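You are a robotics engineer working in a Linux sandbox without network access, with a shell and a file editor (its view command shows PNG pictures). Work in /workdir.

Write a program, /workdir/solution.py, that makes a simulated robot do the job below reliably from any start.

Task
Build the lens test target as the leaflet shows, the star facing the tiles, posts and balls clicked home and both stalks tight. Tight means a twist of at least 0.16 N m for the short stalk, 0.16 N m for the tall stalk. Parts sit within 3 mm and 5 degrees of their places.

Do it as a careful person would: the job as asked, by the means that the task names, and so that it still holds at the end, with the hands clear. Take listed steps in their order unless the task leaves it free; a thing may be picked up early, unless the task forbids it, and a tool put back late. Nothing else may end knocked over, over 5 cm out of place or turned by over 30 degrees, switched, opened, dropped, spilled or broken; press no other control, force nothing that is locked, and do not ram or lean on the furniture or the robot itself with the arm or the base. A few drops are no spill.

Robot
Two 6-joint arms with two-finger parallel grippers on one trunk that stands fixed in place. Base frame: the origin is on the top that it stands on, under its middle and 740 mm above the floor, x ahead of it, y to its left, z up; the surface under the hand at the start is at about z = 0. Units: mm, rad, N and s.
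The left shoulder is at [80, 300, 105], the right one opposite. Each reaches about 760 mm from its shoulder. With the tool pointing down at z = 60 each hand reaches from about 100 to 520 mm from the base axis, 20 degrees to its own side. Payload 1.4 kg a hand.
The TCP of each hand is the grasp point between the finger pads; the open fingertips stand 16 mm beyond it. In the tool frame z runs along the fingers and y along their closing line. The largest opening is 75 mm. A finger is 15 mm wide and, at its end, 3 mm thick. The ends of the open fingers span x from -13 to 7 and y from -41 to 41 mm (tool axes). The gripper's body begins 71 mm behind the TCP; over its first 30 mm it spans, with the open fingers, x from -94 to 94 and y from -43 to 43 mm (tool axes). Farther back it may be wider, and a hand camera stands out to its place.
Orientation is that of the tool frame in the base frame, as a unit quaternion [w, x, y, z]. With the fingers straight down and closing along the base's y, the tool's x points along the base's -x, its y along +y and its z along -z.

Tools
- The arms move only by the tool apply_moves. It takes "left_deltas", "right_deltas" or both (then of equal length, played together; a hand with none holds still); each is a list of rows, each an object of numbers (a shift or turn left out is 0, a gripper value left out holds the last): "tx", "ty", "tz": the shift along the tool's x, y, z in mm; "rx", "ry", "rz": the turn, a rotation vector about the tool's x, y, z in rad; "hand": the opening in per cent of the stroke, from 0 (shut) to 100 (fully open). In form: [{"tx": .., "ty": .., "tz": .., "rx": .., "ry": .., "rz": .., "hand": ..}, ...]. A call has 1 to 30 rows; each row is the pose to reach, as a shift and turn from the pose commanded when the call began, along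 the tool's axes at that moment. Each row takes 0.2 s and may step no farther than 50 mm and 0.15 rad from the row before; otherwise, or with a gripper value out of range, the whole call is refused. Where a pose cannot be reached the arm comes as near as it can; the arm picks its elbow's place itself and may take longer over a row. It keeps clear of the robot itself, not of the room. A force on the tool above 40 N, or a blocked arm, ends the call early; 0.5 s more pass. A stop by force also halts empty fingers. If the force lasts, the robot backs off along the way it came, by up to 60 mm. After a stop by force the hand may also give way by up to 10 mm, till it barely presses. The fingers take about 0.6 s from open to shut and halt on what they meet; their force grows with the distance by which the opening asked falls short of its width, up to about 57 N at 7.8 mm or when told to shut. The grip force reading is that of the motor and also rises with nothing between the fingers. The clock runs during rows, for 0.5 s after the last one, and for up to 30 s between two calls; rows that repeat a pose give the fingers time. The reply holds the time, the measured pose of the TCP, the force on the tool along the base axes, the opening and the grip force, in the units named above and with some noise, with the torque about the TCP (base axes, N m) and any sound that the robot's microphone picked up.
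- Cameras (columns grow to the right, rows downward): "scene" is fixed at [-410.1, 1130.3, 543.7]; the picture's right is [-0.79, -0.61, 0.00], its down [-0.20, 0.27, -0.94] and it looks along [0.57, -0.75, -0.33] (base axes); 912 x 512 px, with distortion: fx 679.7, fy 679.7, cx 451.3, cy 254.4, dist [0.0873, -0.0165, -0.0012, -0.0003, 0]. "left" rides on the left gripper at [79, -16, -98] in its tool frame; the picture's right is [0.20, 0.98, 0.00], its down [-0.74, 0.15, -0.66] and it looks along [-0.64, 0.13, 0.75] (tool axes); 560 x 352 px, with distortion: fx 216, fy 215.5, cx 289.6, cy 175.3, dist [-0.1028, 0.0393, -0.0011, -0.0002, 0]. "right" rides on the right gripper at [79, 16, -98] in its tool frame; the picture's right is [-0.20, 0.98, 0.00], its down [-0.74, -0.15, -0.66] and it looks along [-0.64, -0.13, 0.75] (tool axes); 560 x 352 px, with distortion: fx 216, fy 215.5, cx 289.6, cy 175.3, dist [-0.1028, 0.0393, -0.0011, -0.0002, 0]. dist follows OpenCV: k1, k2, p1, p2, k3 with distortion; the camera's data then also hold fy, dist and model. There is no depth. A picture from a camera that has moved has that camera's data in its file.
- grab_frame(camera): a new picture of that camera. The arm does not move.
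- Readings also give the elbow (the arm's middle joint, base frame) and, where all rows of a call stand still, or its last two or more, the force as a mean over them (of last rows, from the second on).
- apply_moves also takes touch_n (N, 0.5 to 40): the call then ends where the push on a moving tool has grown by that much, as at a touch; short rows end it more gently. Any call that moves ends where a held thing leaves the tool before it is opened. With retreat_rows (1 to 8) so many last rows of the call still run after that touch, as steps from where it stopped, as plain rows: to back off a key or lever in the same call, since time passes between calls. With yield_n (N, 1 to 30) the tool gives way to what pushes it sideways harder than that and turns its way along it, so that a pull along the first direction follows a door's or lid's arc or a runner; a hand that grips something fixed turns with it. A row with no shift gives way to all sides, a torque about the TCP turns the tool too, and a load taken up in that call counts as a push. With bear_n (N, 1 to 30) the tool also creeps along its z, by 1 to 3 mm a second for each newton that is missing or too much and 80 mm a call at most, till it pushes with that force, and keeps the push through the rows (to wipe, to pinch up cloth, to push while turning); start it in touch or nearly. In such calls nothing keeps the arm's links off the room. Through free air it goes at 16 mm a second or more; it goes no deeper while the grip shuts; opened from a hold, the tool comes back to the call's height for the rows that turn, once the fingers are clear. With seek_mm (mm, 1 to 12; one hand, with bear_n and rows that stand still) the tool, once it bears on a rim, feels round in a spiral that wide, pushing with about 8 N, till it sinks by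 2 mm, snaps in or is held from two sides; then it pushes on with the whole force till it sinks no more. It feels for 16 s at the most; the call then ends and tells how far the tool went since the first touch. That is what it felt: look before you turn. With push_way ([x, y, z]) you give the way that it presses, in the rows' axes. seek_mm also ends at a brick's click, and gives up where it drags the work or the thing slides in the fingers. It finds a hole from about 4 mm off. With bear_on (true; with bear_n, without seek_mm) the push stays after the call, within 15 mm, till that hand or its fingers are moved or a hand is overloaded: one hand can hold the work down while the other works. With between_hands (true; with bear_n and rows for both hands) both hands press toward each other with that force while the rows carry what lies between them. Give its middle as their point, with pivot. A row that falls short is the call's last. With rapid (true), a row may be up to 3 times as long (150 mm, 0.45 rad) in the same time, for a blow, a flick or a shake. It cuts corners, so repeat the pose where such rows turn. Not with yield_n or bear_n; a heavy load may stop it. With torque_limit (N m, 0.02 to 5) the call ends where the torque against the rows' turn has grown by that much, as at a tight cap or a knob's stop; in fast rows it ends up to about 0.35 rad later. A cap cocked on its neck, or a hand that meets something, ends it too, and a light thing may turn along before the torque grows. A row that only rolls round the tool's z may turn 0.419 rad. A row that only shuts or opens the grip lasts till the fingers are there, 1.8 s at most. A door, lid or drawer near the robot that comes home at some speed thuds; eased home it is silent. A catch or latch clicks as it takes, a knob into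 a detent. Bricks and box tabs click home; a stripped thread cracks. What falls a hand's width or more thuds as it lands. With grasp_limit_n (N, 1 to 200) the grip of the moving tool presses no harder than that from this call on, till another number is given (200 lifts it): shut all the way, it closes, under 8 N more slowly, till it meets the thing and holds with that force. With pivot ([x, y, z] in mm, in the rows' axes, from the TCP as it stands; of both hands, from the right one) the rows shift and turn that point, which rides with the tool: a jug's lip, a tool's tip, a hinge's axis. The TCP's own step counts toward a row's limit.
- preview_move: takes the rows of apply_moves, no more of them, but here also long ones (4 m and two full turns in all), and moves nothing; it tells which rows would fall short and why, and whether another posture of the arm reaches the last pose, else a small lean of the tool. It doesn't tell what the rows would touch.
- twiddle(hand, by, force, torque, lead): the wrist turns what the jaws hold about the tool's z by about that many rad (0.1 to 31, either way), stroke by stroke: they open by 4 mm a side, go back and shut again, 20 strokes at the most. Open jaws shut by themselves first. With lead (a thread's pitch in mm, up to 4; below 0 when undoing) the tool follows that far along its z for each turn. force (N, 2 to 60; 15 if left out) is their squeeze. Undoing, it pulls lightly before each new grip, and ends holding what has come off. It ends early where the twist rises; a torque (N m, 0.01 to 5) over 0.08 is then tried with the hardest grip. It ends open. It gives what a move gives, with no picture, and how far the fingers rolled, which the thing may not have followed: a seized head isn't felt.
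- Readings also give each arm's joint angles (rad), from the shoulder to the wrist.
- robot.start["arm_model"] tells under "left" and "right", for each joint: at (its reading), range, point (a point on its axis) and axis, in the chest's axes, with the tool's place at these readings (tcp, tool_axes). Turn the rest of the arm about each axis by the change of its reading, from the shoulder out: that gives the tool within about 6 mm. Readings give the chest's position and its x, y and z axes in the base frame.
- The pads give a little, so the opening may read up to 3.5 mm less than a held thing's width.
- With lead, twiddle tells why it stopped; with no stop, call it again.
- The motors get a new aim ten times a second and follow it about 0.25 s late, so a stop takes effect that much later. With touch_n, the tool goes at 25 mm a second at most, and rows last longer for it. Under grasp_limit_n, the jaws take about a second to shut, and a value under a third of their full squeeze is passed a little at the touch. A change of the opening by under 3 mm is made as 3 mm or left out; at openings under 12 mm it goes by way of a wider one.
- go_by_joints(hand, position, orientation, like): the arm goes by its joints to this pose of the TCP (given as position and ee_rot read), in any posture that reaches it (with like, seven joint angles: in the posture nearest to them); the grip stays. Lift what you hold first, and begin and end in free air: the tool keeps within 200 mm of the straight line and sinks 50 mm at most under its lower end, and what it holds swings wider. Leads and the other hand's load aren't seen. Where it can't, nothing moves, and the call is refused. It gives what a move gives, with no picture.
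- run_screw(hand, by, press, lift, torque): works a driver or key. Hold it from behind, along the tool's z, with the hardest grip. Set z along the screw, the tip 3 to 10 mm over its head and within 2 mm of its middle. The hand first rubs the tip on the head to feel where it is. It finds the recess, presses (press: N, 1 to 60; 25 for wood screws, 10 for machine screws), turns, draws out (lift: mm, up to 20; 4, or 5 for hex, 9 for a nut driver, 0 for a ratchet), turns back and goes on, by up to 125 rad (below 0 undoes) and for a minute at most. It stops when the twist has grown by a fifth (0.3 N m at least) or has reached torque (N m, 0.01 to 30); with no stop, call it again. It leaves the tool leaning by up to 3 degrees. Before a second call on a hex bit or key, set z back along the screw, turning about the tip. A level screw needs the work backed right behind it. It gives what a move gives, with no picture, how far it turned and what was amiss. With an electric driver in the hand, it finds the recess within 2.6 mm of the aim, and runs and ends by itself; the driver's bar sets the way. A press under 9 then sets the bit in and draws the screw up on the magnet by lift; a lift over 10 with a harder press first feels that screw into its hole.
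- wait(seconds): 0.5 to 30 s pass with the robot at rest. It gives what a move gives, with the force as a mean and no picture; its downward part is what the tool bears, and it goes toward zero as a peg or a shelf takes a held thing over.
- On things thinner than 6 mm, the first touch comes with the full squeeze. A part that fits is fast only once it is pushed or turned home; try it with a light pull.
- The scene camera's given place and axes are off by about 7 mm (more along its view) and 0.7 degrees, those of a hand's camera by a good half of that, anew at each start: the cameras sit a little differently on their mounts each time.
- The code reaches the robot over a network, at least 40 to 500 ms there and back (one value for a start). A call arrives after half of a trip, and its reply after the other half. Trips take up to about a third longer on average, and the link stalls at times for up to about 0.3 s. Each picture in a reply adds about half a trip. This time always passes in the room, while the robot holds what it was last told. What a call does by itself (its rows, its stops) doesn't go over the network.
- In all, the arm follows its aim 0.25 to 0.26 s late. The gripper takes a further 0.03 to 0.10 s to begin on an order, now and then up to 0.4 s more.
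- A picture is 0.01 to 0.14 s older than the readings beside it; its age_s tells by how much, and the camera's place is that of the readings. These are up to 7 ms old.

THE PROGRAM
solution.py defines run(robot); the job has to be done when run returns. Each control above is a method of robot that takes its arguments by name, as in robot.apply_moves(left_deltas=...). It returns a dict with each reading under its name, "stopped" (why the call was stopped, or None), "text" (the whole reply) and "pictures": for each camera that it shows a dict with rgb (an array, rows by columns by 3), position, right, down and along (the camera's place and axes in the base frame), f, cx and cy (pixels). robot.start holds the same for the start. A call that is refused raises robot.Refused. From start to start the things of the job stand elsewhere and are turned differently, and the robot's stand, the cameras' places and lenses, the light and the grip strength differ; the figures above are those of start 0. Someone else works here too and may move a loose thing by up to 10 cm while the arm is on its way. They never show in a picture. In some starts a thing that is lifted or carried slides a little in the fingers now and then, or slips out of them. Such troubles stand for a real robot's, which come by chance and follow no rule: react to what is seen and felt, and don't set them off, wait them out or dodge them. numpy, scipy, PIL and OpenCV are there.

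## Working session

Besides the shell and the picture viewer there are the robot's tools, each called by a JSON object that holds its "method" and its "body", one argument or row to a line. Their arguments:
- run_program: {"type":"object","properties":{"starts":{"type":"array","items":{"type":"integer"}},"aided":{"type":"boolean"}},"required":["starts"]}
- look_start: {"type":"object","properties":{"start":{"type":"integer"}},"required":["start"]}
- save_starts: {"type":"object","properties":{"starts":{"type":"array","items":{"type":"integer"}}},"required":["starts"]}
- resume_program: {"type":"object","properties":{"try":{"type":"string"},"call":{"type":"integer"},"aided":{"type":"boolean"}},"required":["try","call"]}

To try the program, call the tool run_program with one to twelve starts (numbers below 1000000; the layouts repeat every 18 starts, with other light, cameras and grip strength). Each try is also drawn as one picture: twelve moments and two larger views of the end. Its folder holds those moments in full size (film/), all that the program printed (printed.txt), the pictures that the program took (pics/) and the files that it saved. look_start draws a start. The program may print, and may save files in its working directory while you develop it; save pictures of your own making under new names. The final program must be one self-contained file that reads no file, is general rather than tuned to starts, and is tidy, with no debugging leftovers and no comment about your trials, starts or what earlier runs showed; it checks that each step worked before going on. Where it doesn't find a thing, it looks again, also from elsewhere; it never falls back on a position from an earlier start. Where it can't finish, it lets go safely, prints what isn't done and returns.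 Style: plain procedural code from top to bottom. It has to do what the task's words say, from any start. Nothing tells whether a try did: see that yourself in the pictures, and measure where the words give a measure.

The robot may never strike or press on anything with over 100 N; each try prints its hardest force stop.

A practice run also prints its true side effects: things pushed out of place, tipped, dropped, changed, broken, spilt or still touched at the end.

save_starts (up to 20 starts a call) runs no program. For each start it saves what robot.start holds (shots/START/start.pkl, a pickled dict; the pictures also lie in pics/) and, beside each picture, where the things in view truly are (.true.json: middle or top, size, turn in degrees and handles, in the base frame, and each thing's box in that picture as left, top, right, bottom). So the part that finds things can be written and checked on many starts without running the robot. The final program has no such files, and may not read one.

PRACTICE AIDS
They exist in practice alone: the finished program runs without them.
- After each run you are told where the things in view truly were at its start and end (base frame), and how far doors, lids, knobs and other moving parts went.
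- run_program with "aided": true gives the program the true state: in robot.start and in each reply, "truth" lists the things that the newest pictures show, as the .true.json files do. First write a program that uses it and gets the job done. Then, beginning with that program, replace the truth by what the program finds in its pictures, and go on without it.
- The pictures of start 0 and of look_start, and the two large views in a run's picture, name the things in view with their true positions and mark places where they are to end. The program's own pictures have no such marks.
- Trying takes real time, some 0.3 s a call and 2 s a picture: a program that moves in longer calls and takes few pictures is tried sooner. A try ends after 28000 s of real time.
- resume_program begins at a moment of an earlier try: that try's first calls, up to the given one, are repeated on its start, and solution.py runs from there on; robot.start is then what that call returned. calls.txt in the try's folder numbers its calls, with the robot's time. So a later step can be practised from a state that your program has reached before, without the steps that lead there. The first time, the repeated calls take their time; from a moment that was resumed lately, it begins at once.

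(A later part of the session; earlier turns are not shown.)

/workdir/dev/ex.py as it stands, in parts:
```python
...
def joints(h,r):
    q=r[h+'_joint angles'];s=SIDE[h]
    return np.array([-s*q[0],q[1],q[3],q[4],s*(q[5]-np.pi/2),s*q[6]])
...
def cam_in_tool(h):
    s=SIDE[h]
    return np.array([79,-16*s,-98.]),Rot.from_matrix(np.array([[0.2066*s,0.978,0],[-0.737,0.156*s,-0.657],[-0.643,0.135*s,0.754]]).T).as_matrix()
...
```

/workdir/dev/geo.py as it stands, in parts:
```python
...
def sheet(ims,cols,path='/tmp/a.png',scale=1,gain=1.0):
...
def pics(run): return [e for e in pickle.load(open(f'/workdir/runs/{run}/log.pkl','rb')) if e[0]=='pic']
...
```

View /tmp/a.png

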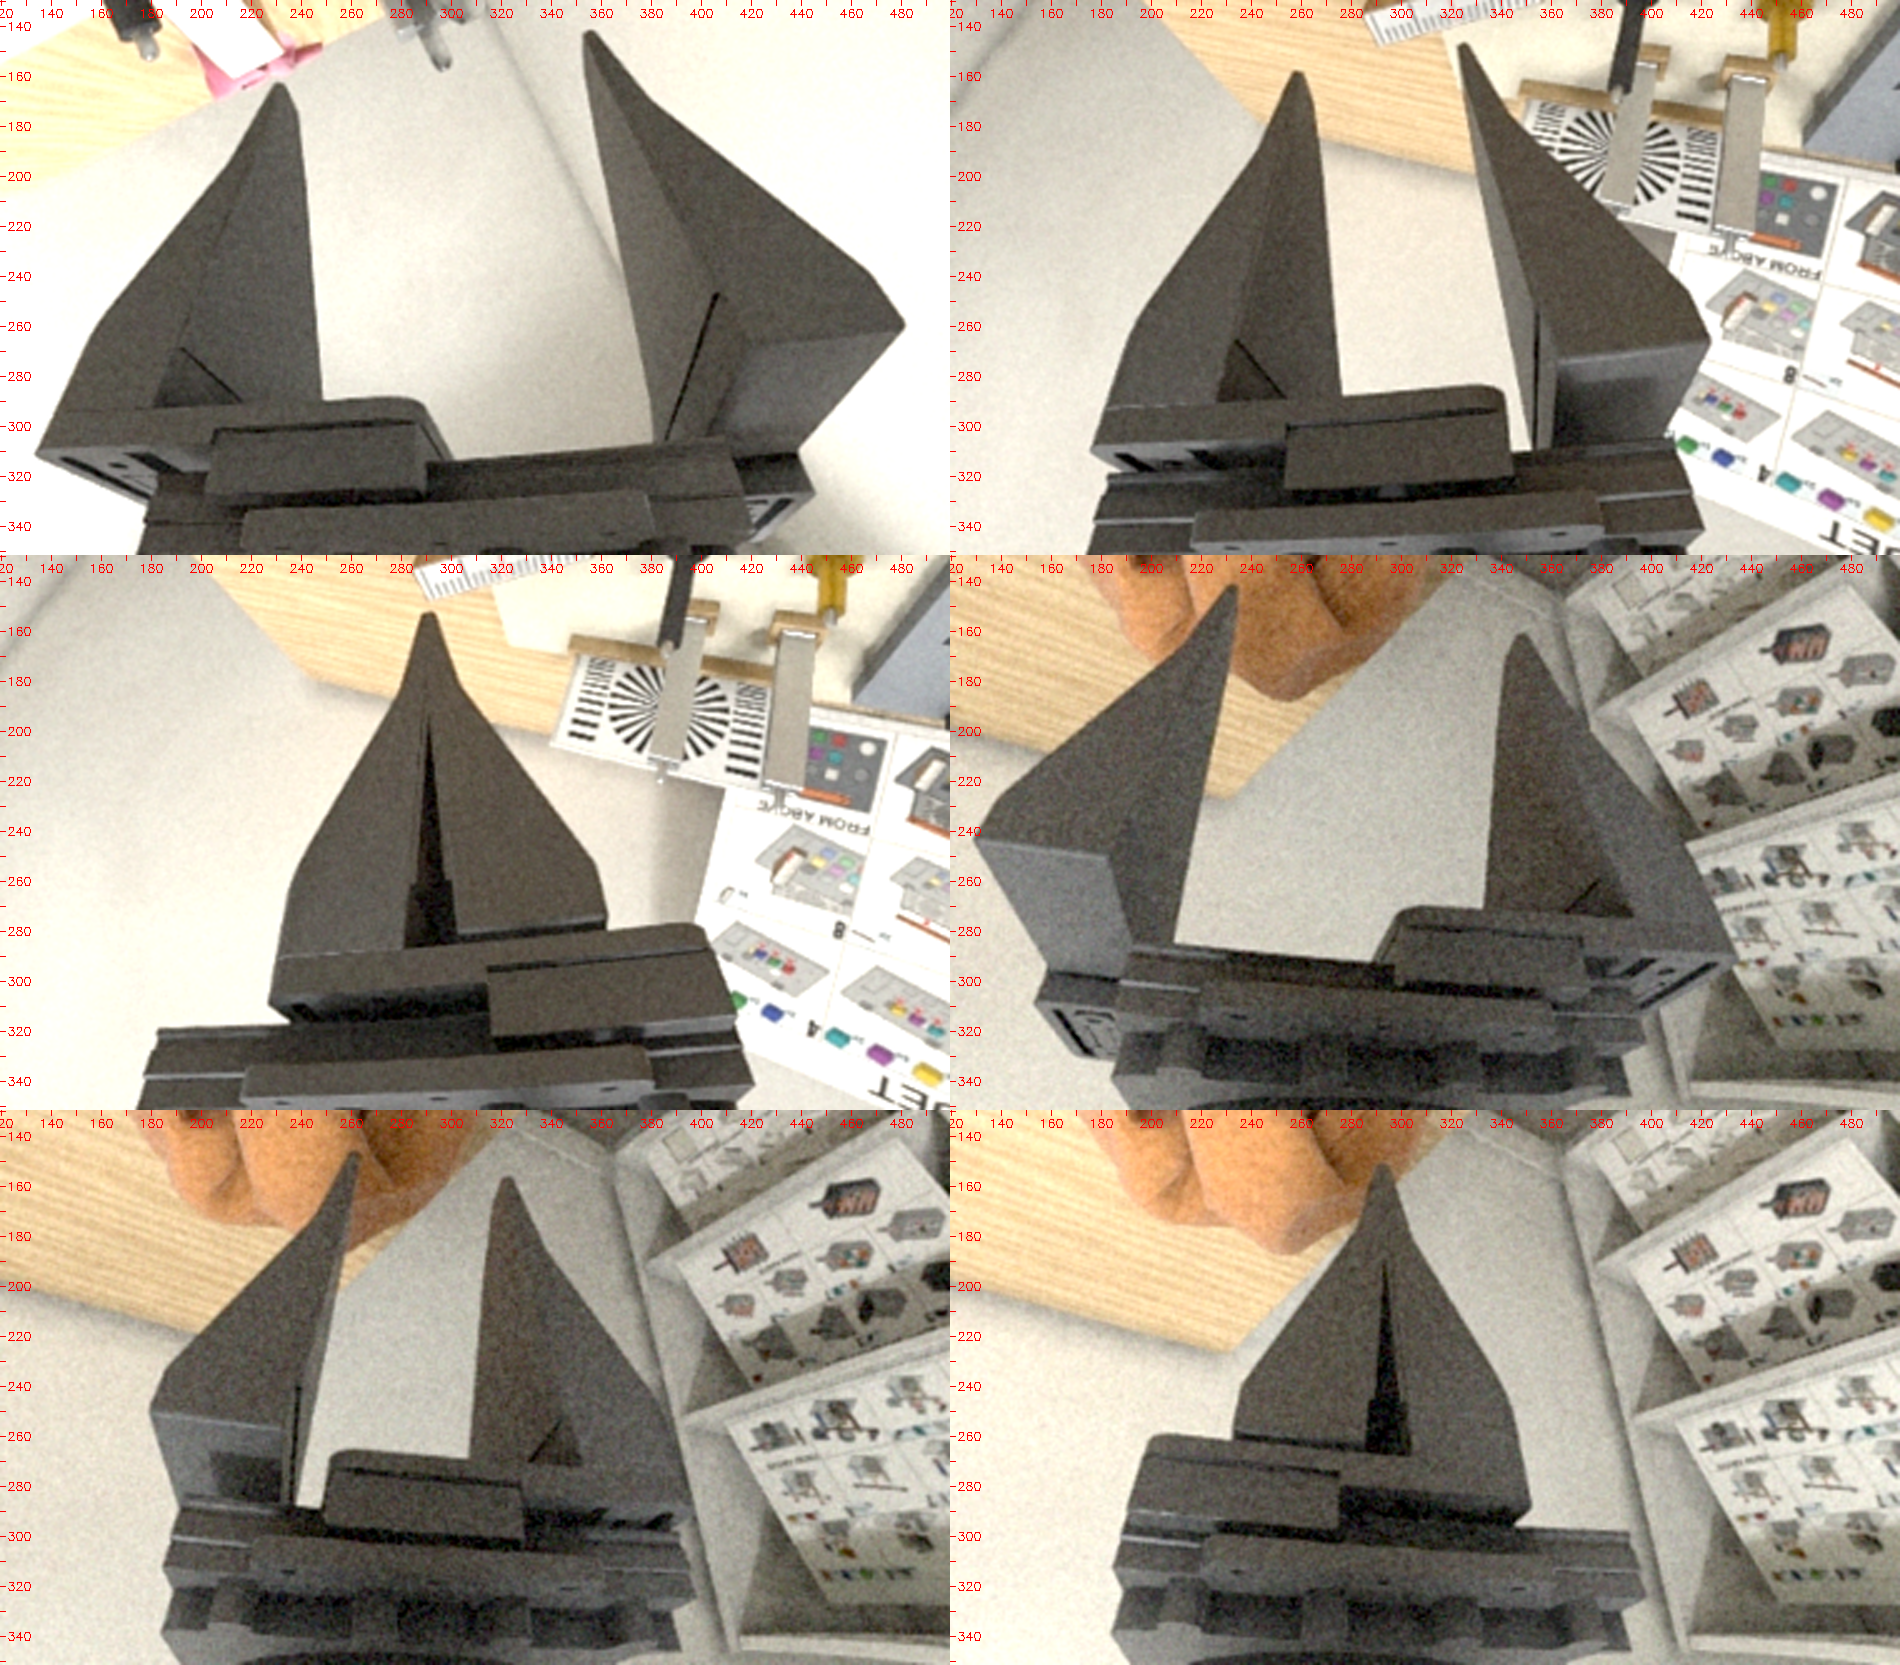

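```bash
cd /workdir/dev; cat > v0.py <<'E'
import numpy as np, cv2
from scipy.spatial import ConvexHull
from scipy.spatial.transform import Rotation as Rot
np.set_printoptions(precision=2,suppress=True,linewidth=170)
def rotv(v): return cv2.Rodrigues(np.asarray(v,float))[0]
def logm(R): return Rot.from_matrix(R).as_rotvec()
def frame(p=(0,0,0),R=None):
    T=np.eye(4);T[:3,3]=p
    if R is not None:T[:3,:3]=R
    return T
def inv(T): return frame(-T[:3,:3].T@T[:3,3],T[:3,:3].T)
def app(T,P): return np.asarray(P,float)@T[:3,:3].T+T[:3,3]
def twist(x): return frame(x[:3],rotv(x[3:]))
def unit(v): return v/(np.linalg.norm(v,axis=-1,keepdims=True)+1e-12)
def mkview(pic):
    R=Rot.from_matrix(np.array([pic['right'],pic['down'],pic['along']]).T).as_matrix()
    return dict(rgb=pic['rgb'],img=pic['rgb'].astype(np.float32),f=pic['f'],fy=pic['fy'],c=(pic['cx'],pic['cy']),dist=np.array(pic['dist']),T=frame(pic['position'],R))
def pix(v,x):
    k1,k2,p1,p2,k3=v['dist'];a,b=x[...,0],x[...,1];r=a*a+b*b;g=1+r*(k1+r*(k2+r*k3))
    return np.stack([v['f']*(a*g+2*p1*a*b+p2*(r+2*a*a))+v['c'][0],v['fy']*(b*g+p1*(r+2*b*b)+2*p2*a*b)+v['c'][1]],-1)
def project(v,Pc): return pix(v,Pc[...,:2]/np.maximum(Pc[...,2:],1e-3))
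def sample(img,uv):
    uv=uv.astype(np.float32);sh=uv.shape[:-1];uv=uv.reshape(sh[0],-1,2)
    return cv2.remap(img,uv,None,cv2.INTER_LINEAR,borderMode=cv2.BORDER_REPLICATE).reshape(*sh,*img.shape[2:])
def measure(v,Pc,tc,pol,reach):
    """returns plane normals m, weights, offsets"""
    x=Pc[:,:2]/Pc[:,2:];t=unit(tc[:,:2]-x*tc[:,2:]);n=np.c_[t[:,1],-t[:,0]]
    s=np.arange(-reach-1.5,reach+1.51,0.5)
    X=x[:,None,None]+(n[:,None,None]*s[None,:,None,None]+t[:,None,None]*np.array([-1.3,0,1.3])[None,None,:,None])/v['f']
    I=sample(v['img'],pix(v,X)).mean(2)
    g=(I[:,4:]+I[:,3:-1]-I[:,1:-3]-I[:,:-4])/2;s=s[2:-2]
    e=np.where(pol[:,None]!=0,np.maximum(g.mean(2)*pol[:,None],0),np.sqrt((g*g).mean(2)))
    pk=(e[:,1:-1]>=e[:,:-2])&(e[:,1:-1]>e[:,2:])
    sc=pk*np.sqrt(e[:,1:-1])*np.exp(-0.5*(s[1:-1]/(0.8*reach))**2)
    k=sc.argmax(1)+1;i=np.arange(len(k));a,b,c=e[i,k-1],e[i,k],e[i,k+1]
    d=s[k]+0.25*(a-c)/np.minimum(a-2*b+c,-1e-6)*(sc.max(1)>0)
    w=(sc.max(1)>0)*np.clip((b-2)/8,0,1)
    return np.c_[n,-(n*x).sum(1)-d/v['f']],w,d
def rect(x,y,z,a,b):
    c=np.array([[x+a/2,y-b/2,z],[x+a/2,y+b/2,z],[x-a/2,y+b/2,z],[x-a/2,y-b/2,z]])
    return [(c[i],c[(i+1)%4]) for i in range(4)]
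def draw(v,sets,z=2,gain=1.4,box=None):
    a=(255*np.clip(v['rgb']/255.*gain,0,1)**0.8).astype(np.uint8);o=np.zeros(2)
    if box: a=a[box[1]:box[3],box[0]:box[2]];o=np.array(box[:2])
    a=cv2.resize(a,None,fx=z,fy=z,interpolation=cv2.INTER_CUBIC)
    for uv,col in sets:
        for p in uv:
            if np.abs(p).max()<3000: cv2.circle(a,tuple(int(round(x)) for x in ((p-o+.5)*z-.5)*8),5 if z<3 else 8,col,-1,cv2.LINE_AA,3)
    return a
def handmask(h,uv):
    u=uv[:,0] if h=='right' else 579-uv[:,0]
    from matplotlibless import inpoly
    return inpoly(u,uv[:,1])
E
cat > matplotlibless.py <<'E'
import numpy as np,cv2
M=np.zeros((352,600),np.uint8)
cv2.fillPoly(M,[np.array(p) for p in([[228,140],[248,150],[262,262],[360,262],[335,125],[365,120],[500,240],[460,352],[110,352],[115,280],[140,230]],)],1)
def inpoly(u,v): return M[np.clip(v,0,351).astype(int),np.clip(u,0,599).astype(int)]>0
E
cat > plate0.py <<'E'
from v0 import *; from geo import pics,sheet; import pickle,sys
G0=dict(pw=29.6,px=46,py=46,x0=-28,y0=0,rx=-36,ry=-118,rl=102,rw=37.6,sx=80,sy=85,sa=25,sb=29,sh=16,th=16,L=200,W=300)
def model(G,cam):
    S=[]
    def add(segs,pol,kind,step=4):
        for a,b in segs:
            n=max(2,int(round(np.linalg.norm(b-a)/step)))
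            S.append((a,b,pol,kind))
    for i in(-1,0,1):
        for j in(-1,0,1): add(rect(G['x0']+i*G['px'],G['y0']+j*G['py'],0,G['pw'],G['pw']),1,0)
    add(rect(G['rx'],G['ry'],0,G['rl'],G['rw']),1,0)
    add(rect(0,0,0,G['L'],G['W']),1,1);add(rect(0,0,-G['th'],G['L'],G['W']),1,2)
    for s in(-1,1):
        add(rect(G['sx'],s*G['sy'],G['sh'],G['sa'],G['sb']),1,3);add(rect(G['sx'],s*G['sy'],0,G['sa'],G['sb']),1,4)
    P=[];T=[];K=[]
    for k,(a,b,pol,kind) in enumerate(S):
        n=[6,40,40,5,5][kind] if not(36<=k<40) else 10
        u=np.linspace(0.13 if n<11 else 0.03,0.87 if n<11 else 0.97,n)[:,None];P.append(a+(b-a)*u);T.append(np.tile(unit(b-a),(n,1)));K+=[kind]*n
    return np.vstack(P),np.vstack(T),np.array(K)
def visible(P,T,K,C,f):
    out=np.cross(T,[0,0,1]);d=C-P;D=np.linalg.norm(d,axis=1);s=(out*d).sum(1)/D
    wall=-s*6*f/D
    ok=np.select([K==0,K==1,K==2,K==3,K==4],[(wall<-0.5)|(wall>2.),s<-0.02,s>0.15,s<-0.05,s>0.05])
    q=P+d*((8-P[:,2])/d[:,2])[:,None]
    ok&=~((K<3)&(np.abs(q[:,0]-80)<22)&(np.abs(np.abs(q[:,1])-85)<24))
    return ok>0
def meas(v,h,Tc,G,reach):
    P,T,K=model(G,None);Pc=app(Tc,P);uv=project(v,Pc)
    ok=visible(P,T,K,inv(Tc)[:3,3],v['f'])&(Pc[:,2]>20)&(uv[:,0]>5)&(uv[:,0]<554)&(uv[:,1]>5)&(uv[:,1]<346)&~handmask(h,uv)
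    idx=np.flatnonzero(ok)
    m,w,d=measure(v,Pc[idx],T[idx]@Tc[:3,:3].T,-np.ones(len(idx)),reach)
    return idx,m,w,P,K
def solve(v,Tc,P,m,w,sig):
    for it in range(4):
        Pc=app(Tc,P);k=v['f']/Pc[:,2];r=(m*Pc).sum(1)*k;J=np.c_[m,np.cross(Pc,m)]*k[:,None]
        W=w/(1+(r/sig)**2)**2;H=J.T@(J*W[:,None])
        Tc=twist(-np.linalg.solve(H+np.diag([1e-2]*3+[1e2]*3),J.T@(W*r)))@Tc
    return Tc,r,W,J
def fit(v,h,Tc,G,reaches=(12,8,5,3,2,2)):
    for reach in reaches:
        idx,m,w,P,K=meas(v,h,Tc,G,reach);Tc,r,W,J=solve(v,Tc,P[idx],m,w,reach/2.5)
    return Tc,idx,m,w,r,W,J
if __name__=='__main__':
    G=dict(G0);D=[]
    for run,h,B in(('004_start2','right',[380,-270,24]),('004_start3','left',[380,130,24])):
        for p in pics(run):
            v=mkview(p[3]);T0=inv(v['T'])@frame(B);best=None
            for dx in([0,0,0],[.04,0,0],[-.04,0,0],[0,.04,0],[0,-.04,0]):
                Tc,idx,m,w,r,W,J=fit(v,h,twist(np.r_[0,0,0,dx])@T0,G);s=(w*(abs(r)<1)).mean()
                if best is None or s>best[0]:best=(s,Tc)
            D.append(dict(v=v,h=h,Tc=best[1],B=B,read=p[4],s=best[0],run=run))
    print(np.array([d['s'] for d in D]))
    keys=[k for k in G if k not in('L','W')]
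    for it in range(5):
        H=np.zeros((len(keys),)*2);g=np.zeros(len(keys));P0=model(G,0)[0]
        dP=np.array([model({**G,k:G[k]+1},0)[0]-P0 for k in keys]);rs=[]
        for d in D:
            if d['s']<0.5: continue
            d['Tc'],idx,m,w,r,W,J=fit(d['v'],d['h'],d['Tc'],G,(2.5,2))
            Pc=app(d['Tc'],P0[idx]);A=np.einsum('knj,nj->nk',dP[:,idx],m@d['Tc'][:3,:3])*(216/Pc[:,2:])
            A=A-J@np.linalg.solve(J.T@(J*W[:,None]),J.T@(A*W[:,None]));H+=A.T@(A*W[:,None]);g+=A.T@(W*r);rs.append(r[w>.5])
        for k,x in zip(keys,-np.linalg.solve(H,g)):G[k]+=x
        print({k:round(float(x),2) for k,x in G.items()},np.median(np.abs(np.concatenate(rs))))
    pickle.dump((G,D),open('/tmp/plate.pkl','wb'))
    ims=[]
    for d in (D[6],D[8],D[40],D[50]):
        idx,m,w,P,K=meas(d['v'],d['h'],d['Tc'],G,2);ims.append(draw(d['v'],[(project(d['v'],app(d['Tc'],P[idx])),(255,0,0))],z=1.6))
    sheet(ims,2)
E
time python3 plate0.py
```

```text
[0.86 0.89 0.85 0.88 0.89 0.86 0.86 0.86 0.85 0.91 0.9  0.76 0.86 0.87 0.94 0.82 0.79 0.87 0.96 0.89 0.83 0.85 0.87 0.79 0.8  0.83 0.92 0.78 0.75 0.86 0.71 0.86 0.87
 0.85 0.83 0.89 0.84 0.9  0.83 0.86 0.91 0.86 0.84 0.86 0.9  0.85 0.85 0.84 0.84 0.92 0.82 0.77 0.88 0.96 0.81 0.97 0.81 0.87 0.84 0.83 0.85 0.92 0.77 0.81 0.79 0.87
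 0.85 0.8  0.94 0.91 0.78 0.89]
{'pw': 29.45, 'px': 46.0, 'py': 45.98, 'x0': -28.09, 'y0': -0.1, 'rx': -35.27, 'ry': -114.81, 'rl': 101.46, 'rw': 37.54, 'sx': 80.65, 'sy': 85.03, 'sa': 24.74, 'sb': 28.0, 'sh': 13.99, 'th': 16.03, 'L': 200.0, 'W': 300.0} 0.10950713521379185
{'pw': 29.45, 'px': 45.99, 'py': 45.98, 'x0': -28.07, 'y0': -0.09, 'rx': -35.13, 'ry': -114.02, 'rl': 101.28, 'rw': 37.39, 'sx': 80.86, 'sy': 85.06, 'sa': 24.82, 'sb': 28.15, 'sh': 12.1, 'th': 15.9, 'L': 200.0, 'W': 300.0} 0.09840685169173968
{'pw': 29.45, 'px': 45.99, 'py': 45.99, 'x0': -28.05, 'y0': -0.07, 'rx': -35.09, 'ry': -113.96, 'rl': 101.25, 'rw': 37.43, 'sx': 80.71, 'sy': 85.1, 'sa': 24.45, 'sb': 28.31, 'sh': 11.56, 'th': 15.84, 'L': 200.0, 'W': 300.0} 0.08573461199951309
{'pw': 29.45, 'px': 45.99, 'py': 45.99, 'x0': -28.05, 'y0': -0.06, 'rx': -35.09, 'ry': -113.95, 'rl': 101.24, 'rw': 37.44, 'sx': 80.61, 'sy': 85.11, 'sa': 24.22, 'sb': 28.33, 'sh': 11.48, 'th': 15.84, 'L': 200.0, 'W': 300.0} 0.08586739737538765
{'pw': 29.45, 'px': 45.99, 'py': 45.99, 'x0': -28.06, 'y0': -0.06, 'rx': -35.1, 'ry': -113.95, 'rl': 101.24, 'rw': 37.44, 'sx': 80.57, 'sy': 85.1, 'sa': 24.13, 'sb': 28.32, 'sh': 11.51, 'th': 15.85, 'L': 200.0, 'W': 300.0} 0.08440292942548297
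real	0m15.267s
user	0m13.616s
sys	0m1.097s
```

View /tmp/a.png

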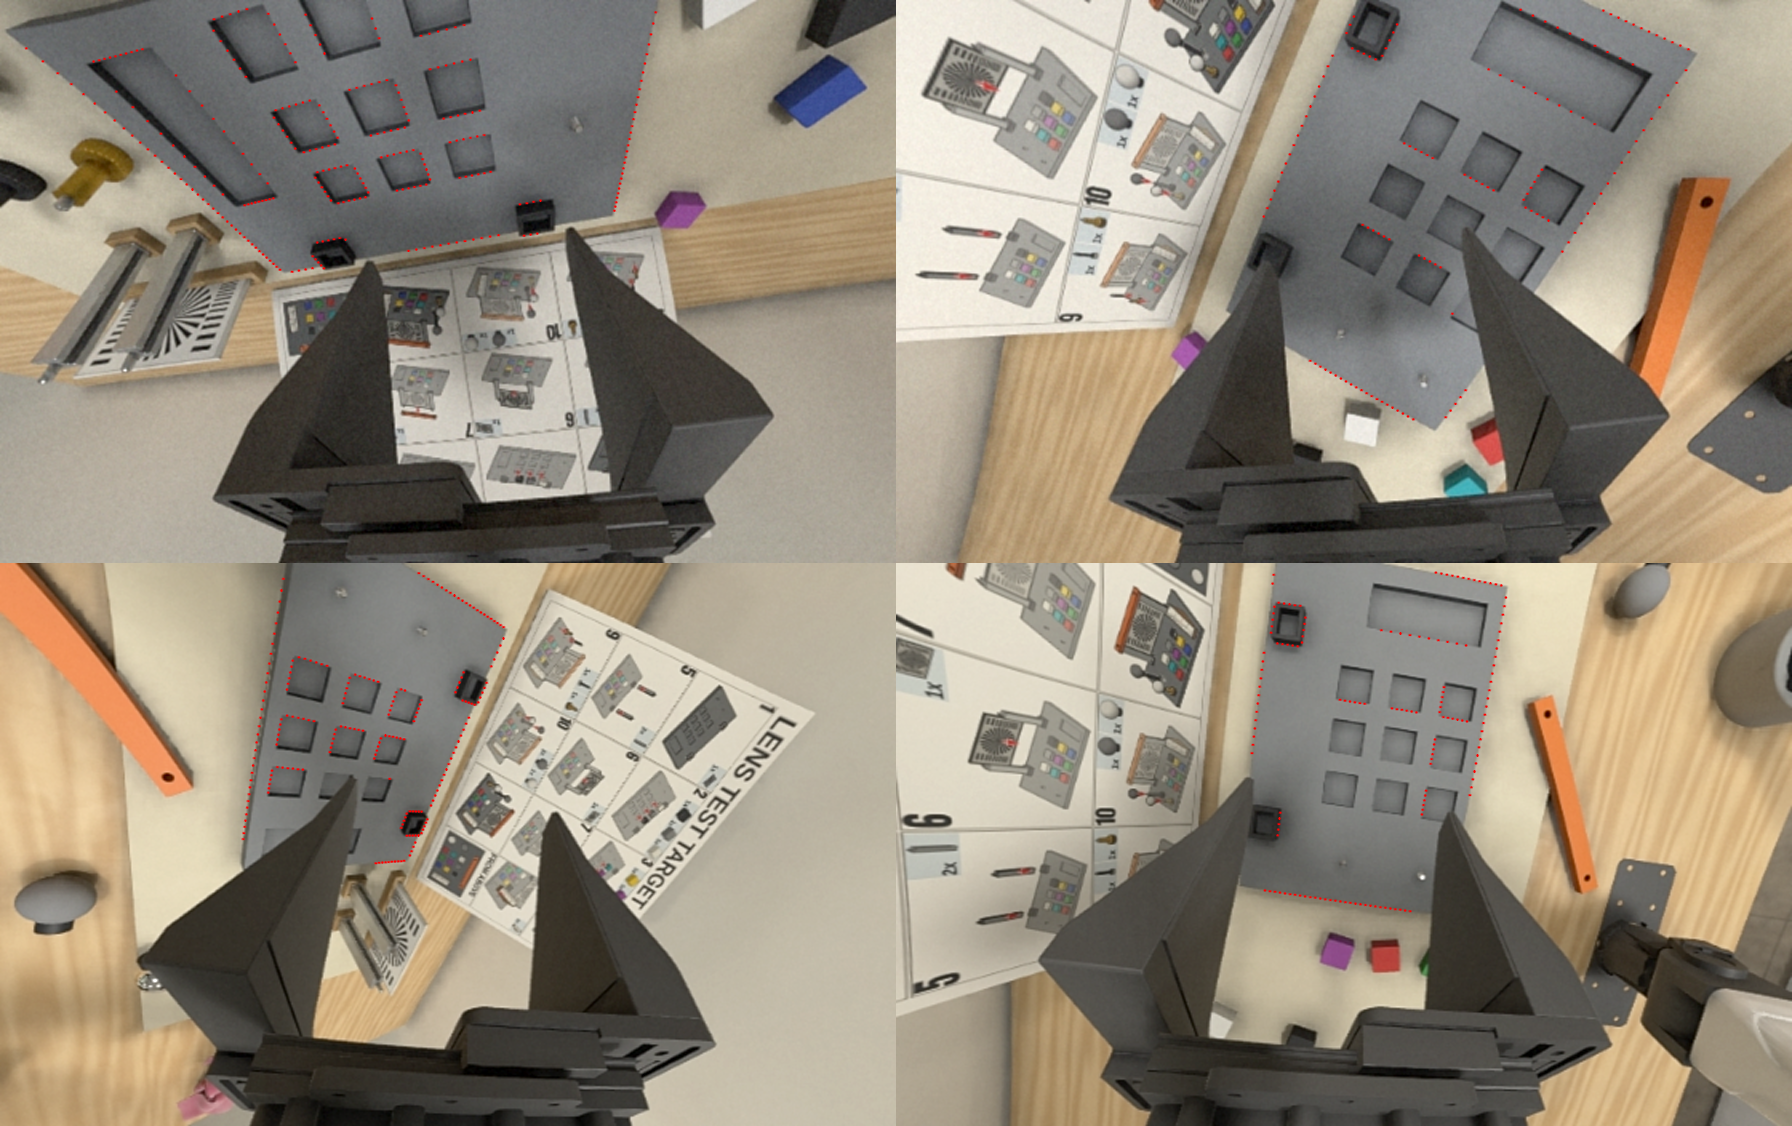

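```bash
cd /workdir/dev; cat > cal0.py <<'E'
from v0 import *; import pickle; from ex import joints,Rx,Ry,Rz,DOWN,SIDE,cam_in_tool,R_of,ik,fk
from scipy.optimize import least_squares
G,D=pickle.load(open('/tmp/plate.pkl','rb'))
def chain(h,a):
    O=[];A=[]
    p=np.array([60,300*SIDE[h],105.]);O.append(p);A.append([0,0,1]);R=Rz(a[0]);p=p+R@[20,0,0]
    O.append(p);A.append(R[:,1]);R=R@Ry(a[1]);p=p+R@[0,0,264]
    O.append(p);A.append(R[:,1]);R=R@Ry(a[2]-np.pi/2);p=p+R@[245,0,60]
    O.append(p);A.append(R[:,1]);R=R@Ry(a[3]-np.pi/2);p=p+R@[0,0,-74]
    O.append(p);A.append(R[:,0]);R=R@Rx(a[4]);O.append(p);A.append(R[:,2]);R=R@Rz(a[5])@DOWN
    return frame(p+R@[44,0,166.3],R),np.array(O),np.array(A)
def torques(h,a):
    T,O,A=chain(h,a)
    ms=[(1.5,(O[1]+O[2])/2,2),(1.0,(O[2]+O[3])/2,3),(0.45,(O[3]+O[4])/2,4),(0.4,app(T,[-44,0,-160]),5),(0.7,app(T,[-30,0,-90]),6)]
    return np.array([sum(np.cross(c-O[j],[0,0,-9.81*m])@A[j] for m,c,k in ms if k>j) for j in range(6)])/1000
if __name__=='__main__':
  for run in('004_start2','004_start3'):
    d=[x for x in D if x['run']==run];h=d[0]['h'];B=np.array(d[0]['B'],float)
    A=np.array([joints(h,x['read']) for x in d]);TQ=np.array([torques(h,a) for a in A]);SG=np.sign(np.diff(A,axis=0,prepend=A[:1]))
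    C=frame(*cam_in_tool(h));M=[inv(x['Tc']) for x in d]
    e=np.array([np.r_[(frame(B)@m)[:3,3]-x['v']['T'][:3,3],np.degrees(logm(m[:3,:3]@x['v']['T'][:3,:3].T))] for m,x in zip(M,d)]);print(run,'raw mean',e.mean(0),'sd',e.std(0));print('tq',TQ.mean(0),TQ.std(0))
    def res(x,use):
        x=x*use;r=[]
        for a,t,s,m in zip(A,TQ,SG,M):
            T=chain(h,a+x[:6]+x[6:12]*t+x[12:18]*s+x[30:36]*np.tanh(t/0.1)+x[36:42]*(a-A.mean(0)))[0]@C@twist(x[18:24]);W=frame(B)@twist(x[24:30])@m
            r.append(np.r_[T[:3,3]-W[:3,3],200*logm(T[:3,:3]@W[:3,:3].T)])
        return np.array(r)
    for name,ids in(('off',[]),('off+sag',range(7,12)),('off+bl',range(12,18)),('off+sag+bl',range(7,18)),('+gsign',[*range(7,18),33,34,35]),('+scale',[*range(7,18),*range(36,42)]),('+base',[*range(7,18),24,25,27,28])):
        use=np.zeros(42);use[[*range(5),*range(18,24),26,*ids]]=1
        f=least_squares(lambda x:np.r_[res(x,use).ravel(),x*0.05],np.zeros(42),loss='soft_l1',f_scale=0.5);x=f.x*use;r=res(x,use)
        print(name,'rms',r.std(0),'\n   off',np.degrees(x[:6]),'sag',np.degrees(x[6:12]),'bl',np.degrees(x[12:18]),'cam',x[18:21],np.degrees(x[21:24]),'base',x[24:27],np.degrees(x[27:30]),*(['gs',np.degrees(x[30:36]),'sc',100*x[36:]] if x[30:].any() else []))
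E
time python3 cal0.py
```

```text
004_start2 raw mean [-1.8  -0.24 -6.89  0.88 -0.78 -1.23] sd [1.52 2.46 1.89 0.45 0.35 0.19]
tq [ 0.    4.47  5.09  0.14 -0.01  0.01] [0.   1.51 0.16 0.24 0.27 0.02]
off rms [1.2  1.91 1.53 1.75 1.05 0.56] 
   off [-0.34 -0.49 -0.29  0.    0.38 -0.  ] sag [-0.  0. -0.  0. -0.  0.] bl [ 0.  0.  0. -0. -0.  0.] cam [ 1.46  0.35 -2.61] [ 0.08 -0.51  0.73] base [-0.  0. 13.] [0. 0. 0.]
off+sag rms [1.21 1.83 1.57 1.44 0.87 0.7 ] 
   off [-0.31 -0.5   0.22 -0.09  0.47 -0.  ] sag [-0.   -0.01 -0.05 -0.13 -1.75  1.44] bl [ 0. -0.  0.  0.  0.  0.] cam [ 1.5   0.4  -2.03] [-0.2  -0.53  0.8 ] base [ 0.    0.   12.22] [0. 0. 0.]
off+bl rms [1.21 1.84 1.53 1.76 1.04 0.38] 
   off [-0.32 -0.48 -0.24 -0.06  0.39  0.  ] sag [-0. -0.  0.  0.  0.  0.] bl [-0.09  0.   -0.02  0.03  0.03 -0.03] cam [ 1.46  0.63 -2.93] [ 0.08 -0.51  0.74] base [ 0.    0.   13.09] [0. 0. 0.]
off+sag+bl rms [1.23 1.77 1.52 1.37 0.9  0.54] 
   off [-0.29 -0.42 -0.04 -0.01  0.46 -0.  ] sag [ 0.   -0.01 -0.02 -0.15 -1.94  0.94] bl [-0.12  0.01  0.01 -0.01 -0.1  -0.01] cam [ 1.55  0.69 -2.41] [-0.22 -0.51  0.81] base [ 0.    0.   12.96] [0. 0. 0.]
+gsign rms [1.24 1.79 1.5  1.28 0.91 0.54] 
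   off [-0.3  -0.41  0.39 -0.05  0.48 -0.  ] sag [ -0.    -0.02  -0.1   -0.19  -2.83 -21.78] bl [-0.13  0.02  0.   -0.01 -0.1  -0.  ] cam [ 1.51  0.68 -2.52] [-0.19 -0.53  0.79] base [-0.   -0.   12.87] [-0. -0.  0.] gs [ 0.    0.   -0.    0.03  0.36  2.43] sc [0. 0. 0. 0. 0. 0.]
+scale rms [1.17 1.65 1.51 1.34 0.88 0.7 ] 
   off [-0.28 -2.31  3.43  0.13  0.47 -0.  ] sag [-0.    0.4  -0.72 -0.31 -0.9   0.15] bl [-0.15  0.01  0.01  0.   -0.13 -0.02] cam [ 1.48 -0.08 -1.46] [-0.19 -0.53  0.8 ] base [-0.   -0.   12.34] [ 0.  0. -0.] gs [-0. -0.  0. -0.  0. -0.] sc [ 0.57 -6.26 -0.41 -2.07  0.98 -0.09]
+base rms [1.12 1.49 1.36 1.21 0.83 0.39] 
   off [-0.07  0.63  0.55 -0.66  0.53 -0.  ] sag [ 0.    0.03 -0.08  0.51  0.53  0.1 ] bl [-0.11 -0.   -0.01 -0.04 -0.05 -0.02] cam [ 1.65 -3.71  2.53] [-0.05 -0.7   0.97] base [ 0.51  1.71 -1.65] [-0.04  1.23  0.  ]
004_start3 raw mean [-2.22 -4.   -7.28  1.38 -1.24 -1.16] sd [4.42 4.78 3.61 0.24 0.36 0.21]
tq [ 0.    5.16  5.2   0.25 -0.04 -0.  ] [0.   1.72 0.22 0.23 0.27 0.03]
off rms [1.19 1.04 1.   0.97 0.99 0.6 ] 
   off [-0.86  0.01 -0.79  0.42  1.49  0.  ] sag [ 0.  0. -0. -0. -0. -0.] bl [-0. -0.  0.  0.  0. -0.] cam [4.32 2.04 2.94] [ 0.12 -0.58  0.85] base [0.   0.   9.08] [0. 0. 0.]
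off+sag rms [1.03 1.02 0.85 0.79 0.83 0.65] 
   off [-0.87 -0.5   2.23  0.03  1.5  -0.  ] sag [ 0.    0.08 -0.49  0.21 -0.58  1.84] bl [ 0.  0. -0.  0. -0.  0.] cam [4.5  2.08 3.35] [ 0.   -0.55  0.82] base [-0.    0.    7.23] [0. 0. 0.]
off+bl rms [1.12 0.95 1.   0.99 0.99 0.42] 
   off [-0.87  0.03 -0.72  0.32  1.51  0.  ] sag [ 0.  0.  0.  0. -0.  0.] bl [-0.12  0.03 -0.01 -0.    0.01 -0.04] cam [4.36 2.53 2.83] [ 0.09 -0.55  0.82] base [0.   0.   8.97] [0. 0. 0.]
off+sag+bl rms [1.   0.95 0.85 0.69 0.88 0.47] 
   off [-0.88 -0.46  2.15  0.22  1.5   0.  ] sag [ 0.    0.09 -0.5  -0.02 -0.82 -0.36] bl [-0.13 -0.02 -0.02 -0.05 -0.09 -0.04] cam [4.5  2.64 3.19] [-0.02 -0.53  0.8 ] base [-0.    0.    8.24] [0. 0. 0.]
+gsign rms [1.   0.95 0.84 0.68 0.88 0.48] 
   off [-0.88 -0.46  2.18  0.22  1.51  0.  ] sag [ 0.    0.09 -0.51  0.03 -0.9   9.79] bl [-0.13 -0.02 -0.02 -0.05 -0.09 -0.05] cam [4.5  2.64 3.18] [-0.01 -0.53  0.8 ] base [-0.   -0.    8.23] [0. 0. 0.] gs [-0.   -0.    0.   -0.02  0.03 -1.09] sc [0. 0. 0. 0. 0. 0.]
+scale rms [1.12 0.82 0.75 0.69 0.81 0.47] 
   off [-0.89  2.5   0.03 -0.03  1.46  0.  ] sag [-0.   -0.49 -0.03 -0.31 -2.2  -0.  ] bl [-0.13 -0.03 -0.04  0.03 -0.1  -0.04] cam [4.36 2.52 3.53] [-0.12 -0.53  0.79] base [0.   0.   6.74] [-0. -0. -0.] gs [ 0. -0. -0.  0. -0.  0.] sc [-0.09  8.28 -0.08 -1.15 -1.11  0.04]
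+base rms [0.59 0.41 0.53 0.39 0.45 0.2 ] 
   off [-0.24  0.52  0.54 -0.63  1.11  0.  ] sag [-0.    0.05 -0.03  0.55  0.84  1.37] bl [-0.12 -0.01  0.   -0.01 -0.02 -0.02] cam [5.26 0.58 4.88] [-0.01 -0.78  1.31] base [-0.8   2.66 -3.98] [0.25 1.22 0.  ]
real	1m9.408s
user	1m39.268s
sys	0m0.250s
```

```bash
cd /workdir/dev; cat > intr0.py <<'E'
from plate0 import *
G,D=pickle.load(open('/tmp/plate.pkl','rb'))
G.update(px=46,py=46,x0=-28,y0=0,rx=-35,ry=-114,sx=80,sy=85,sa=24,sb=28,sh=12,th=16)
def setk(v,k): v['f'],v['fy']=k[:2];v['c']=k[2:4];v['dist']=np.r_[k[4:8],0]
for run in('004_start2','004_start3'):
    d_=[x for x in D if x['run']==run];v=d_[0]['v'];k=np.r_[v['f'],v['fy'],v['c'],v['dist'][:4]];P0,T0,_=model(G,0)
    for it in range(4):
        H=np.zeros((8,8));g=np.zeros(8);rs=[]
        for d in d_:
            v=d['v'];setk(v,k);d['Tc'],idx,m,w,r,W,J=fit(v,d['h'],d['Tc'],G,(2.5,2))
            Pc=app(d['Tc'],P0[idx]);u0=project(v,Pc);A=[]
            for e in np.eye(8)*1e-4:
                setk(v,k+e);A.append(((project(v,Pc)-u0)*m[:,:2]).sum(1)/1e-4)
            setk(v,k);A=np.array(A).T
            A=A-J@np.linalg.solve(J.T@(J*W[:,None]),J.T@(A*W[:,None]));H+=A.T@(A*W[:,None]);g+=A.T@(W*r);rs.append(r[w>.5])
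        k=k-np.linalg.solve(H,g);print(k[:4],k[4:].round(4).tolist(),np.median(np.abs(np.concatenate(rs))))
    print(0.15*np.sqrt(np.diag(np.linalg.inv(H))))
pickle.dump((G,D),open('/tmp/plate2.pkl','wb'))
E
time python3 intr0.py
```

```text
[215.37 214.8  289.69 174.82] [-0.1046, 0.0397, -0.0012, 0.0005] 0.09714163002248433
[215.23 214.65 289.73 174.7 ] [-0.1035, 0.039, -0.0011, 0.0006] 0.0940474222117601
[215.18 214.59 289.74 174.67] [-0.1031, 0.0387, -0.001, 0.0006] 0.09467707852666694
[215.17 214.57 289.74 174.66] [-0.1029, 0.0386, -0.001, 0.0006] 0.09487023340154879
[0.1  0.09 0.13 0.14 0.   0.   0.   0.  ]
[215.25 214.81 289.38 174.76] [-0.1051, 0.0397, -0.0014, -0.0] 0.08422701980703345
[215.15 214.7  289.35 174.63] [-0.1039, 0.039, -0.0014, 0.0] 0.08359558258086933
[215.13 214.68 289.34 174.61] [-0.1037, 0.0389, -0.0013, 0.0] 0.08412405096635518
[215.12 214.67 289.35 174.6 ] [-0.1037, 0.0388, -0.0013, 0.0] 0.08436003183916843
[0.08 0.08 0.14 0.12 0.   0.   0.   0.  ]
real	0m2.889s
user	0m2.552s
sys	0m0.505s
```

```bash
cd /workdir/dev; cat > cal1.py <<'E'
from cal0 import *
G,D=pickle.load(open('/tmp/plate2.pkl','rb'))
def lin(h,a,C):
    """columns: camera twist (pos, rot) per parameter"""
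    T,O,A=chain(h,a);c=(T@C)[:3,3];tq=torques(h,a);col={}
    rot=lambda o,ax:np.r_[np.cross(ax,c-o),ax]
    for j in range(6):
        col[f'off{j+1}']=rot(O[j],A[j]);col[f'sag{j+1}']=rot(O[j],A[j])*tq[j];col[f'sc{j+1}']=rot(O[j],A[j])*(a[j]-[0,0,1.6,1.3,0,0][j])
        col[f'sin{j+1}']=rot(O[j],A[j])*np.sin(a[j]);col[f'cos{j+1}']=rot(O[j],A[j])*np.cos(a[j])
    R=(T@C)[:3,:3]
    for i,n in enumerate('xyz'):
        e=np.eye(3)[i];col['ct'+n]=np.r_[T[:3,i],0,0,0]*57.3;col['cr'+n]=np.r_[0,0,0,T[:3,i]];col['bt'+n]=np.r_[e,0,0,0]*57.3;col['br'+n]=rot(np.array([60,300*SIDE[h],0]),e)
        R1=Rz(a[0]);col['r1'+n]=rot(O[1],R1[:,i]);R2=R1@Ry(a[1]);col['r2'+n]=rot(O[2],R2[:,i]);col['t2'+n]=np.r_[R2[:,i],0,0,0]*57.3
        R3=R2@Ry(a[2]-np.pi/2);col['r3'+n]=rot(O[3],R3[:,i]);col['t3'+n]=np.r_[R3[:,i],0,0,0]*57.3
        R4=R3@Ry(a[3]-np.pi/2);col['r4'+n]=rot(O[4],R4[:,i]);col['t4'+n]=np.r_[R4[:,i],0,0,0]*57.3
        R5=R4@Rx(a[4]);col['r5'+n]=rot(O[5],R5[:,i]);col['t5'+n]=np.r_[R5[:,i],0,0,0]*57.3
    return T@C,col
if __name__=='__main__':
  for run in('004_start2','004_start3'):
    d=[x for x in D if x['run']==run];h=d[0]['h'];B=np.array(d[0]['B'],float)
    A=np.array([joints(h,x['read']) for x in d]);SG=np.sign(np.diff(A,axis=0,prepend=A[:1]));C=frame(*cam_in_tool(h));Y=[];cols=[]
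    for a,s,x in zip(A,SG,d):
        T,col=lin(h,a,C);W=frame(B)@inv(x['Tc']);Y.append(np.r_[W[:3,3]-T[:3,3],logm(W[:3,:3]@T[:3,:3].T)])
        for j in range(6): col[f'bl{j+1}']=col[f'off{j+1}']*s[j]
        cols.append(col)
    w=np.array([1,1,1,200,200,200]);Y=(np.array(Y)*w).ravel();X={k:(np.array([c[k] for c in cols])*w).ravel()/57.3 for k in cols[0]}
    use=['off1','off2','off3','off4','off5','ctx','cty','ctz','crx','cry','crz','btz']
    def ls(use):
        M=np.array([X[k] for k in use]).T;x=np.linalg.solve(M.T@M+0.01*np.eye(len(use)),M.T@Y);r=Y-M@x;return x,r
    print(run,ls(use)[1].std())
    for it in range(14):
        s,k=min((ls(use+[k])[1].std(),k) for k in X if k not in use);use.append(k);print(k,round(s,3),end='; ')
    x,r=ls(use);print('\n',{k:round(float(v),2) for k,v in zip(use,x)},r.reshape(-1,6).std(0))
E
time python3 cal1.py
```

```text
004_start2 1.2107777126939054
bry 1.043; brx 1.007; bl1 0.972; r2z 0.959; bl5 0.948; bl3 0.938; cos4 0.93; r1x 0.926; sag5 0.922; sc5 0.919; sin5 0.91; sag3 0.908; cos6 0.905; t2y 0.902; 
 {'off1': 0.41, 'off2': 0.5, 'off3': 1.18, 'off4': -0.48, 'off5': 0.67, 'ctx': -0.04, 'cty': 1.45, 'ctz': 4.95, 'crx': -0.13, 'cry': -0.01, 'crz': 0.98, 'btz': -7.08, 'bry': -0.98, 'brx': 0.18, 'bl1': -0.12, 'r2z': -0.68, 'bl5': -0.09, 'bl3': -0.08, 'cos4': 1.12, 'r1x': -0.3, 'sag5': 0.09, 'sc5': 3.19, 'sin5': -3.61, 'sag3': -0.24, 'cos6': 0.1, 't2y': -0.82} [0.93 1.13 1.13 0.94 0.69 0.36]
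004_start3 0.999400257169376
brx 0.69; bry 0.564; bl1 0.516; cos2 0.477; bty 0.448; sag4 0.439; sin3 0.432; sag5 0.422; sc3 0.411; btx 0.388; cos3 0.38; t3x 0.375; bl3 0.371; cos6 0.368; 
 {'off1': -0.29, 'off2': -2.05, 'off3': 1.81, 'off4': -0.62, 'off5': 1.1, 'ctx': -3.12, 'cty': 5.66, 'ctz': 3.24, 'crx': -0.24, 'cry': 0.15, 'crz': 1.49, 'btz': -4.69, 'brx': -0.2, 'bry': -1.15, 'bl1': -0.13, 'cos2': 2.86, 'bty': -2.84, 'sag4': 0.42, 'sin3': -1.51, 'sag5': 0.97, 'sc3': -3.7, 'btx': 2.8, 'cos3': -3.44, 't3x': -1.3, 'bl3': 0.03, 'cos6': 0.07} [0.47 0.31 0.41 0.31 0.42 0.24]
real	0m0.846s
user	0m0.785s
sys	0m0.225s
```

```bash
cd /workdir/dev; cat > cal2.py <<'E'
from cal1 import *; from plate0 import fit
for run in('004_start2','004_start3'):
    d=[x for x in D if x['run']==run];h=d[0]['h'];B=np.array(d[0]['B'],float)
    A=np.array([joints(h,x['read']) for x in d]);SG=np.sign(np.diff(A,axis=0,prepend=A[:1]));C=frame(*cam_in_tool(h));Y=[];cols=[];Ws=[];SD=[]
    for a,s,x in zip(A,SG,d):
        T,col=lin(h,a,C);W=frame(B)@inv(x['Tc']);Y.append(np.r_[W[:3,3]-T[:3,3],logm(W[:3,:3]@T[:3,:3].T)])
        for j in range(6): col[f'bl{j+1}']=col[f'off{j+1}']*s[j]
        cols.append(col)
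        Tc,idx,m,w,r,Wt,J=fit(x['v'],h,x['Tc'],G,(2,));R=np.kron(np.eye(2),W[:3,:3]);S=R@np.linalg.inv(J.T@(J*Wt[:,None]))@R.T*0.4**2
        SD.append(np.sqrt(np.diag(S))*[1,1,1,200,200,200])
        Jq=np.array([col[f'off{j+1}'] for j in range(6)]).T;S=S+Jq@Jq.T*0.0006**2
        Ws.append(np.linalg.cholesky(np.linalg.inv(S)).T)
    Y0=np.array(Y);Y=np.concatenate([w@y for w,y in zip(Ws,Y)]);X={k:np.concatenate([w@c[k] for w,c in zip(Ws,cols)])/57.3 for k in cols[0]}
    use=['off1','off2','off3','off4','off5','ctx','cty','ctz','crx','cry','crz','btz']
    def ls(use):
        M=np.array([X[k] for k in use]).T;w=np.ones(len(Y))
        for i in range(4):
            x=np.linalg.solve(M.T@(M*w[:,None])+0.1*np.eye(len(use)),M.T@(w*Y));r=Y-M@x;w=np.repeat(1/(1+(r.reshape(-1,6)**2).mean(1)/4),6)
        return x,r
    sc=lambda r:np.log(1+(r.reshape(-1,6)**2).mean(1)).mean()
    print(run,sc(ls(use)[1]))
    for it in range(12):
        s,k=min((sc(ls(use+[k])[1]),k) for k in X if k not in use);use.append(k);print(k,round(s,3),end='; ')
    x,r=ls(use);print('\n',{k:round(float(v),2) for k,v in zip(use,x)})
    print(np.sqrt((r.reshape(-1,6)**2).mean(1)));print(np.median(SD,0),np.max(SD,0))
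    E=np.array([np.linalg.solve(w,e) for w,e in zip(Ws,r.reshape(-1,6))]);print(np.median(abs(E),0)*[1,1,1,200,200,200]*1.48)
E
time python3 cal2.py
```

```text
004_start2 1.9967845644989834
bry 1.477; bl1 1.322; sc3 1.243; sag4 1.161; bty 1.116; sag5 1.05; bl5 1.004; sc5 0.959; sin5 0.933; btx 0.908; t4z 0.893; t5y 0.873; 
 {'off1': -0.15, 'off2': 0.42, 'off3': 0.96, 'off4': -1.17, 'off5': 0.56, 'ctx': 0.03, 'cty': 1.25, 'ctz': 4.97, 'crx': -0.18, 'cry': 0.01, 'crz': 1.06, 'btz': -5.04, 'bry': -1.07, 'bl1': -0.11, 'sc3': -0.4, 'sag4': 0.34, 'bty': -1.46, 'sag5': 0.49, 'bl5': -0.04, 'sc5': 1.43, 'sin5': -1.58, 'btx': 0.88, 't4z': 2.05, 't5y': 0.4}
[1.02 0.63 1.87 0.91 1.21 0.98 0.87 1.18 0.82 0.44 1.58 0.96 1.53 1.11 1.63 0.53 0.93 1.29 0.71 1.47 1.36 0.97 0.8  0.43 0.78 0.65 0.61 9.4  1.46 0.26 0.8
 1.68 1.16 0.52 5.43 0.69]
[0.55 0.39 0.33 0.24 0.4  0.16] [1.18 0.92 0.73 0.56 0.8  0.24]
[0.63 0.31 0.4  0.24 0.31 0.25]
004_start3 1.9523369284190022
bry 1.51; bty 1.257; bl1 1.054; cos4 0.993; bl5 0.948; sag5 0.929; btx 0.901; sc3 0.87; brx 0.837; sag2 0.811; cos3 0.786; cos6 0.768; 
 {'off1': -0.28, 'off2': 0.18, 'off3': 0.13, 'off4': -0.21, 'off5': 1.12, 'ctx': -3.43, 'cty': 5.73, 'ctz': 3.28, 'crx': -0.26, 'cry': 0.17, 'crz': 1.5, 'btz': -6.54, 'bry': -1.01, 'bty': -2.95, 'bl1': -0.13, 'cos4': 0.52, 'bl5': -0.03, 'sag5': 0.68, 'btx': 2.34, 'sc3': -3.13, 'brx': -0.17, 'sag2': 0.03, 'cos3': -2.99, 'cos6': 0.07}
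[1.54 1.18 1.3  1.05 0.83 0.62 0.83 1.05 0.65 0.74 2.09 0.87 1.73 0.4  0.71 0.78 0.94 0.83 0.78 0.89 1.63 2.2  1.4  0.67 1.71 0.79 1.02 0.68 0.7  1.06 1.49
 0.85 0.79 1.19 0.99 2.09]
[0.54 0.41 0.28 0.27 0.39 0.16] [1.19 0.94 0.71 0.55 0.74 0.25]
[0.5  0.36 0.37 0.37 0.42 0.21]
real	0m1.244s
user	0m1.120s
sys	0m0.261s
```

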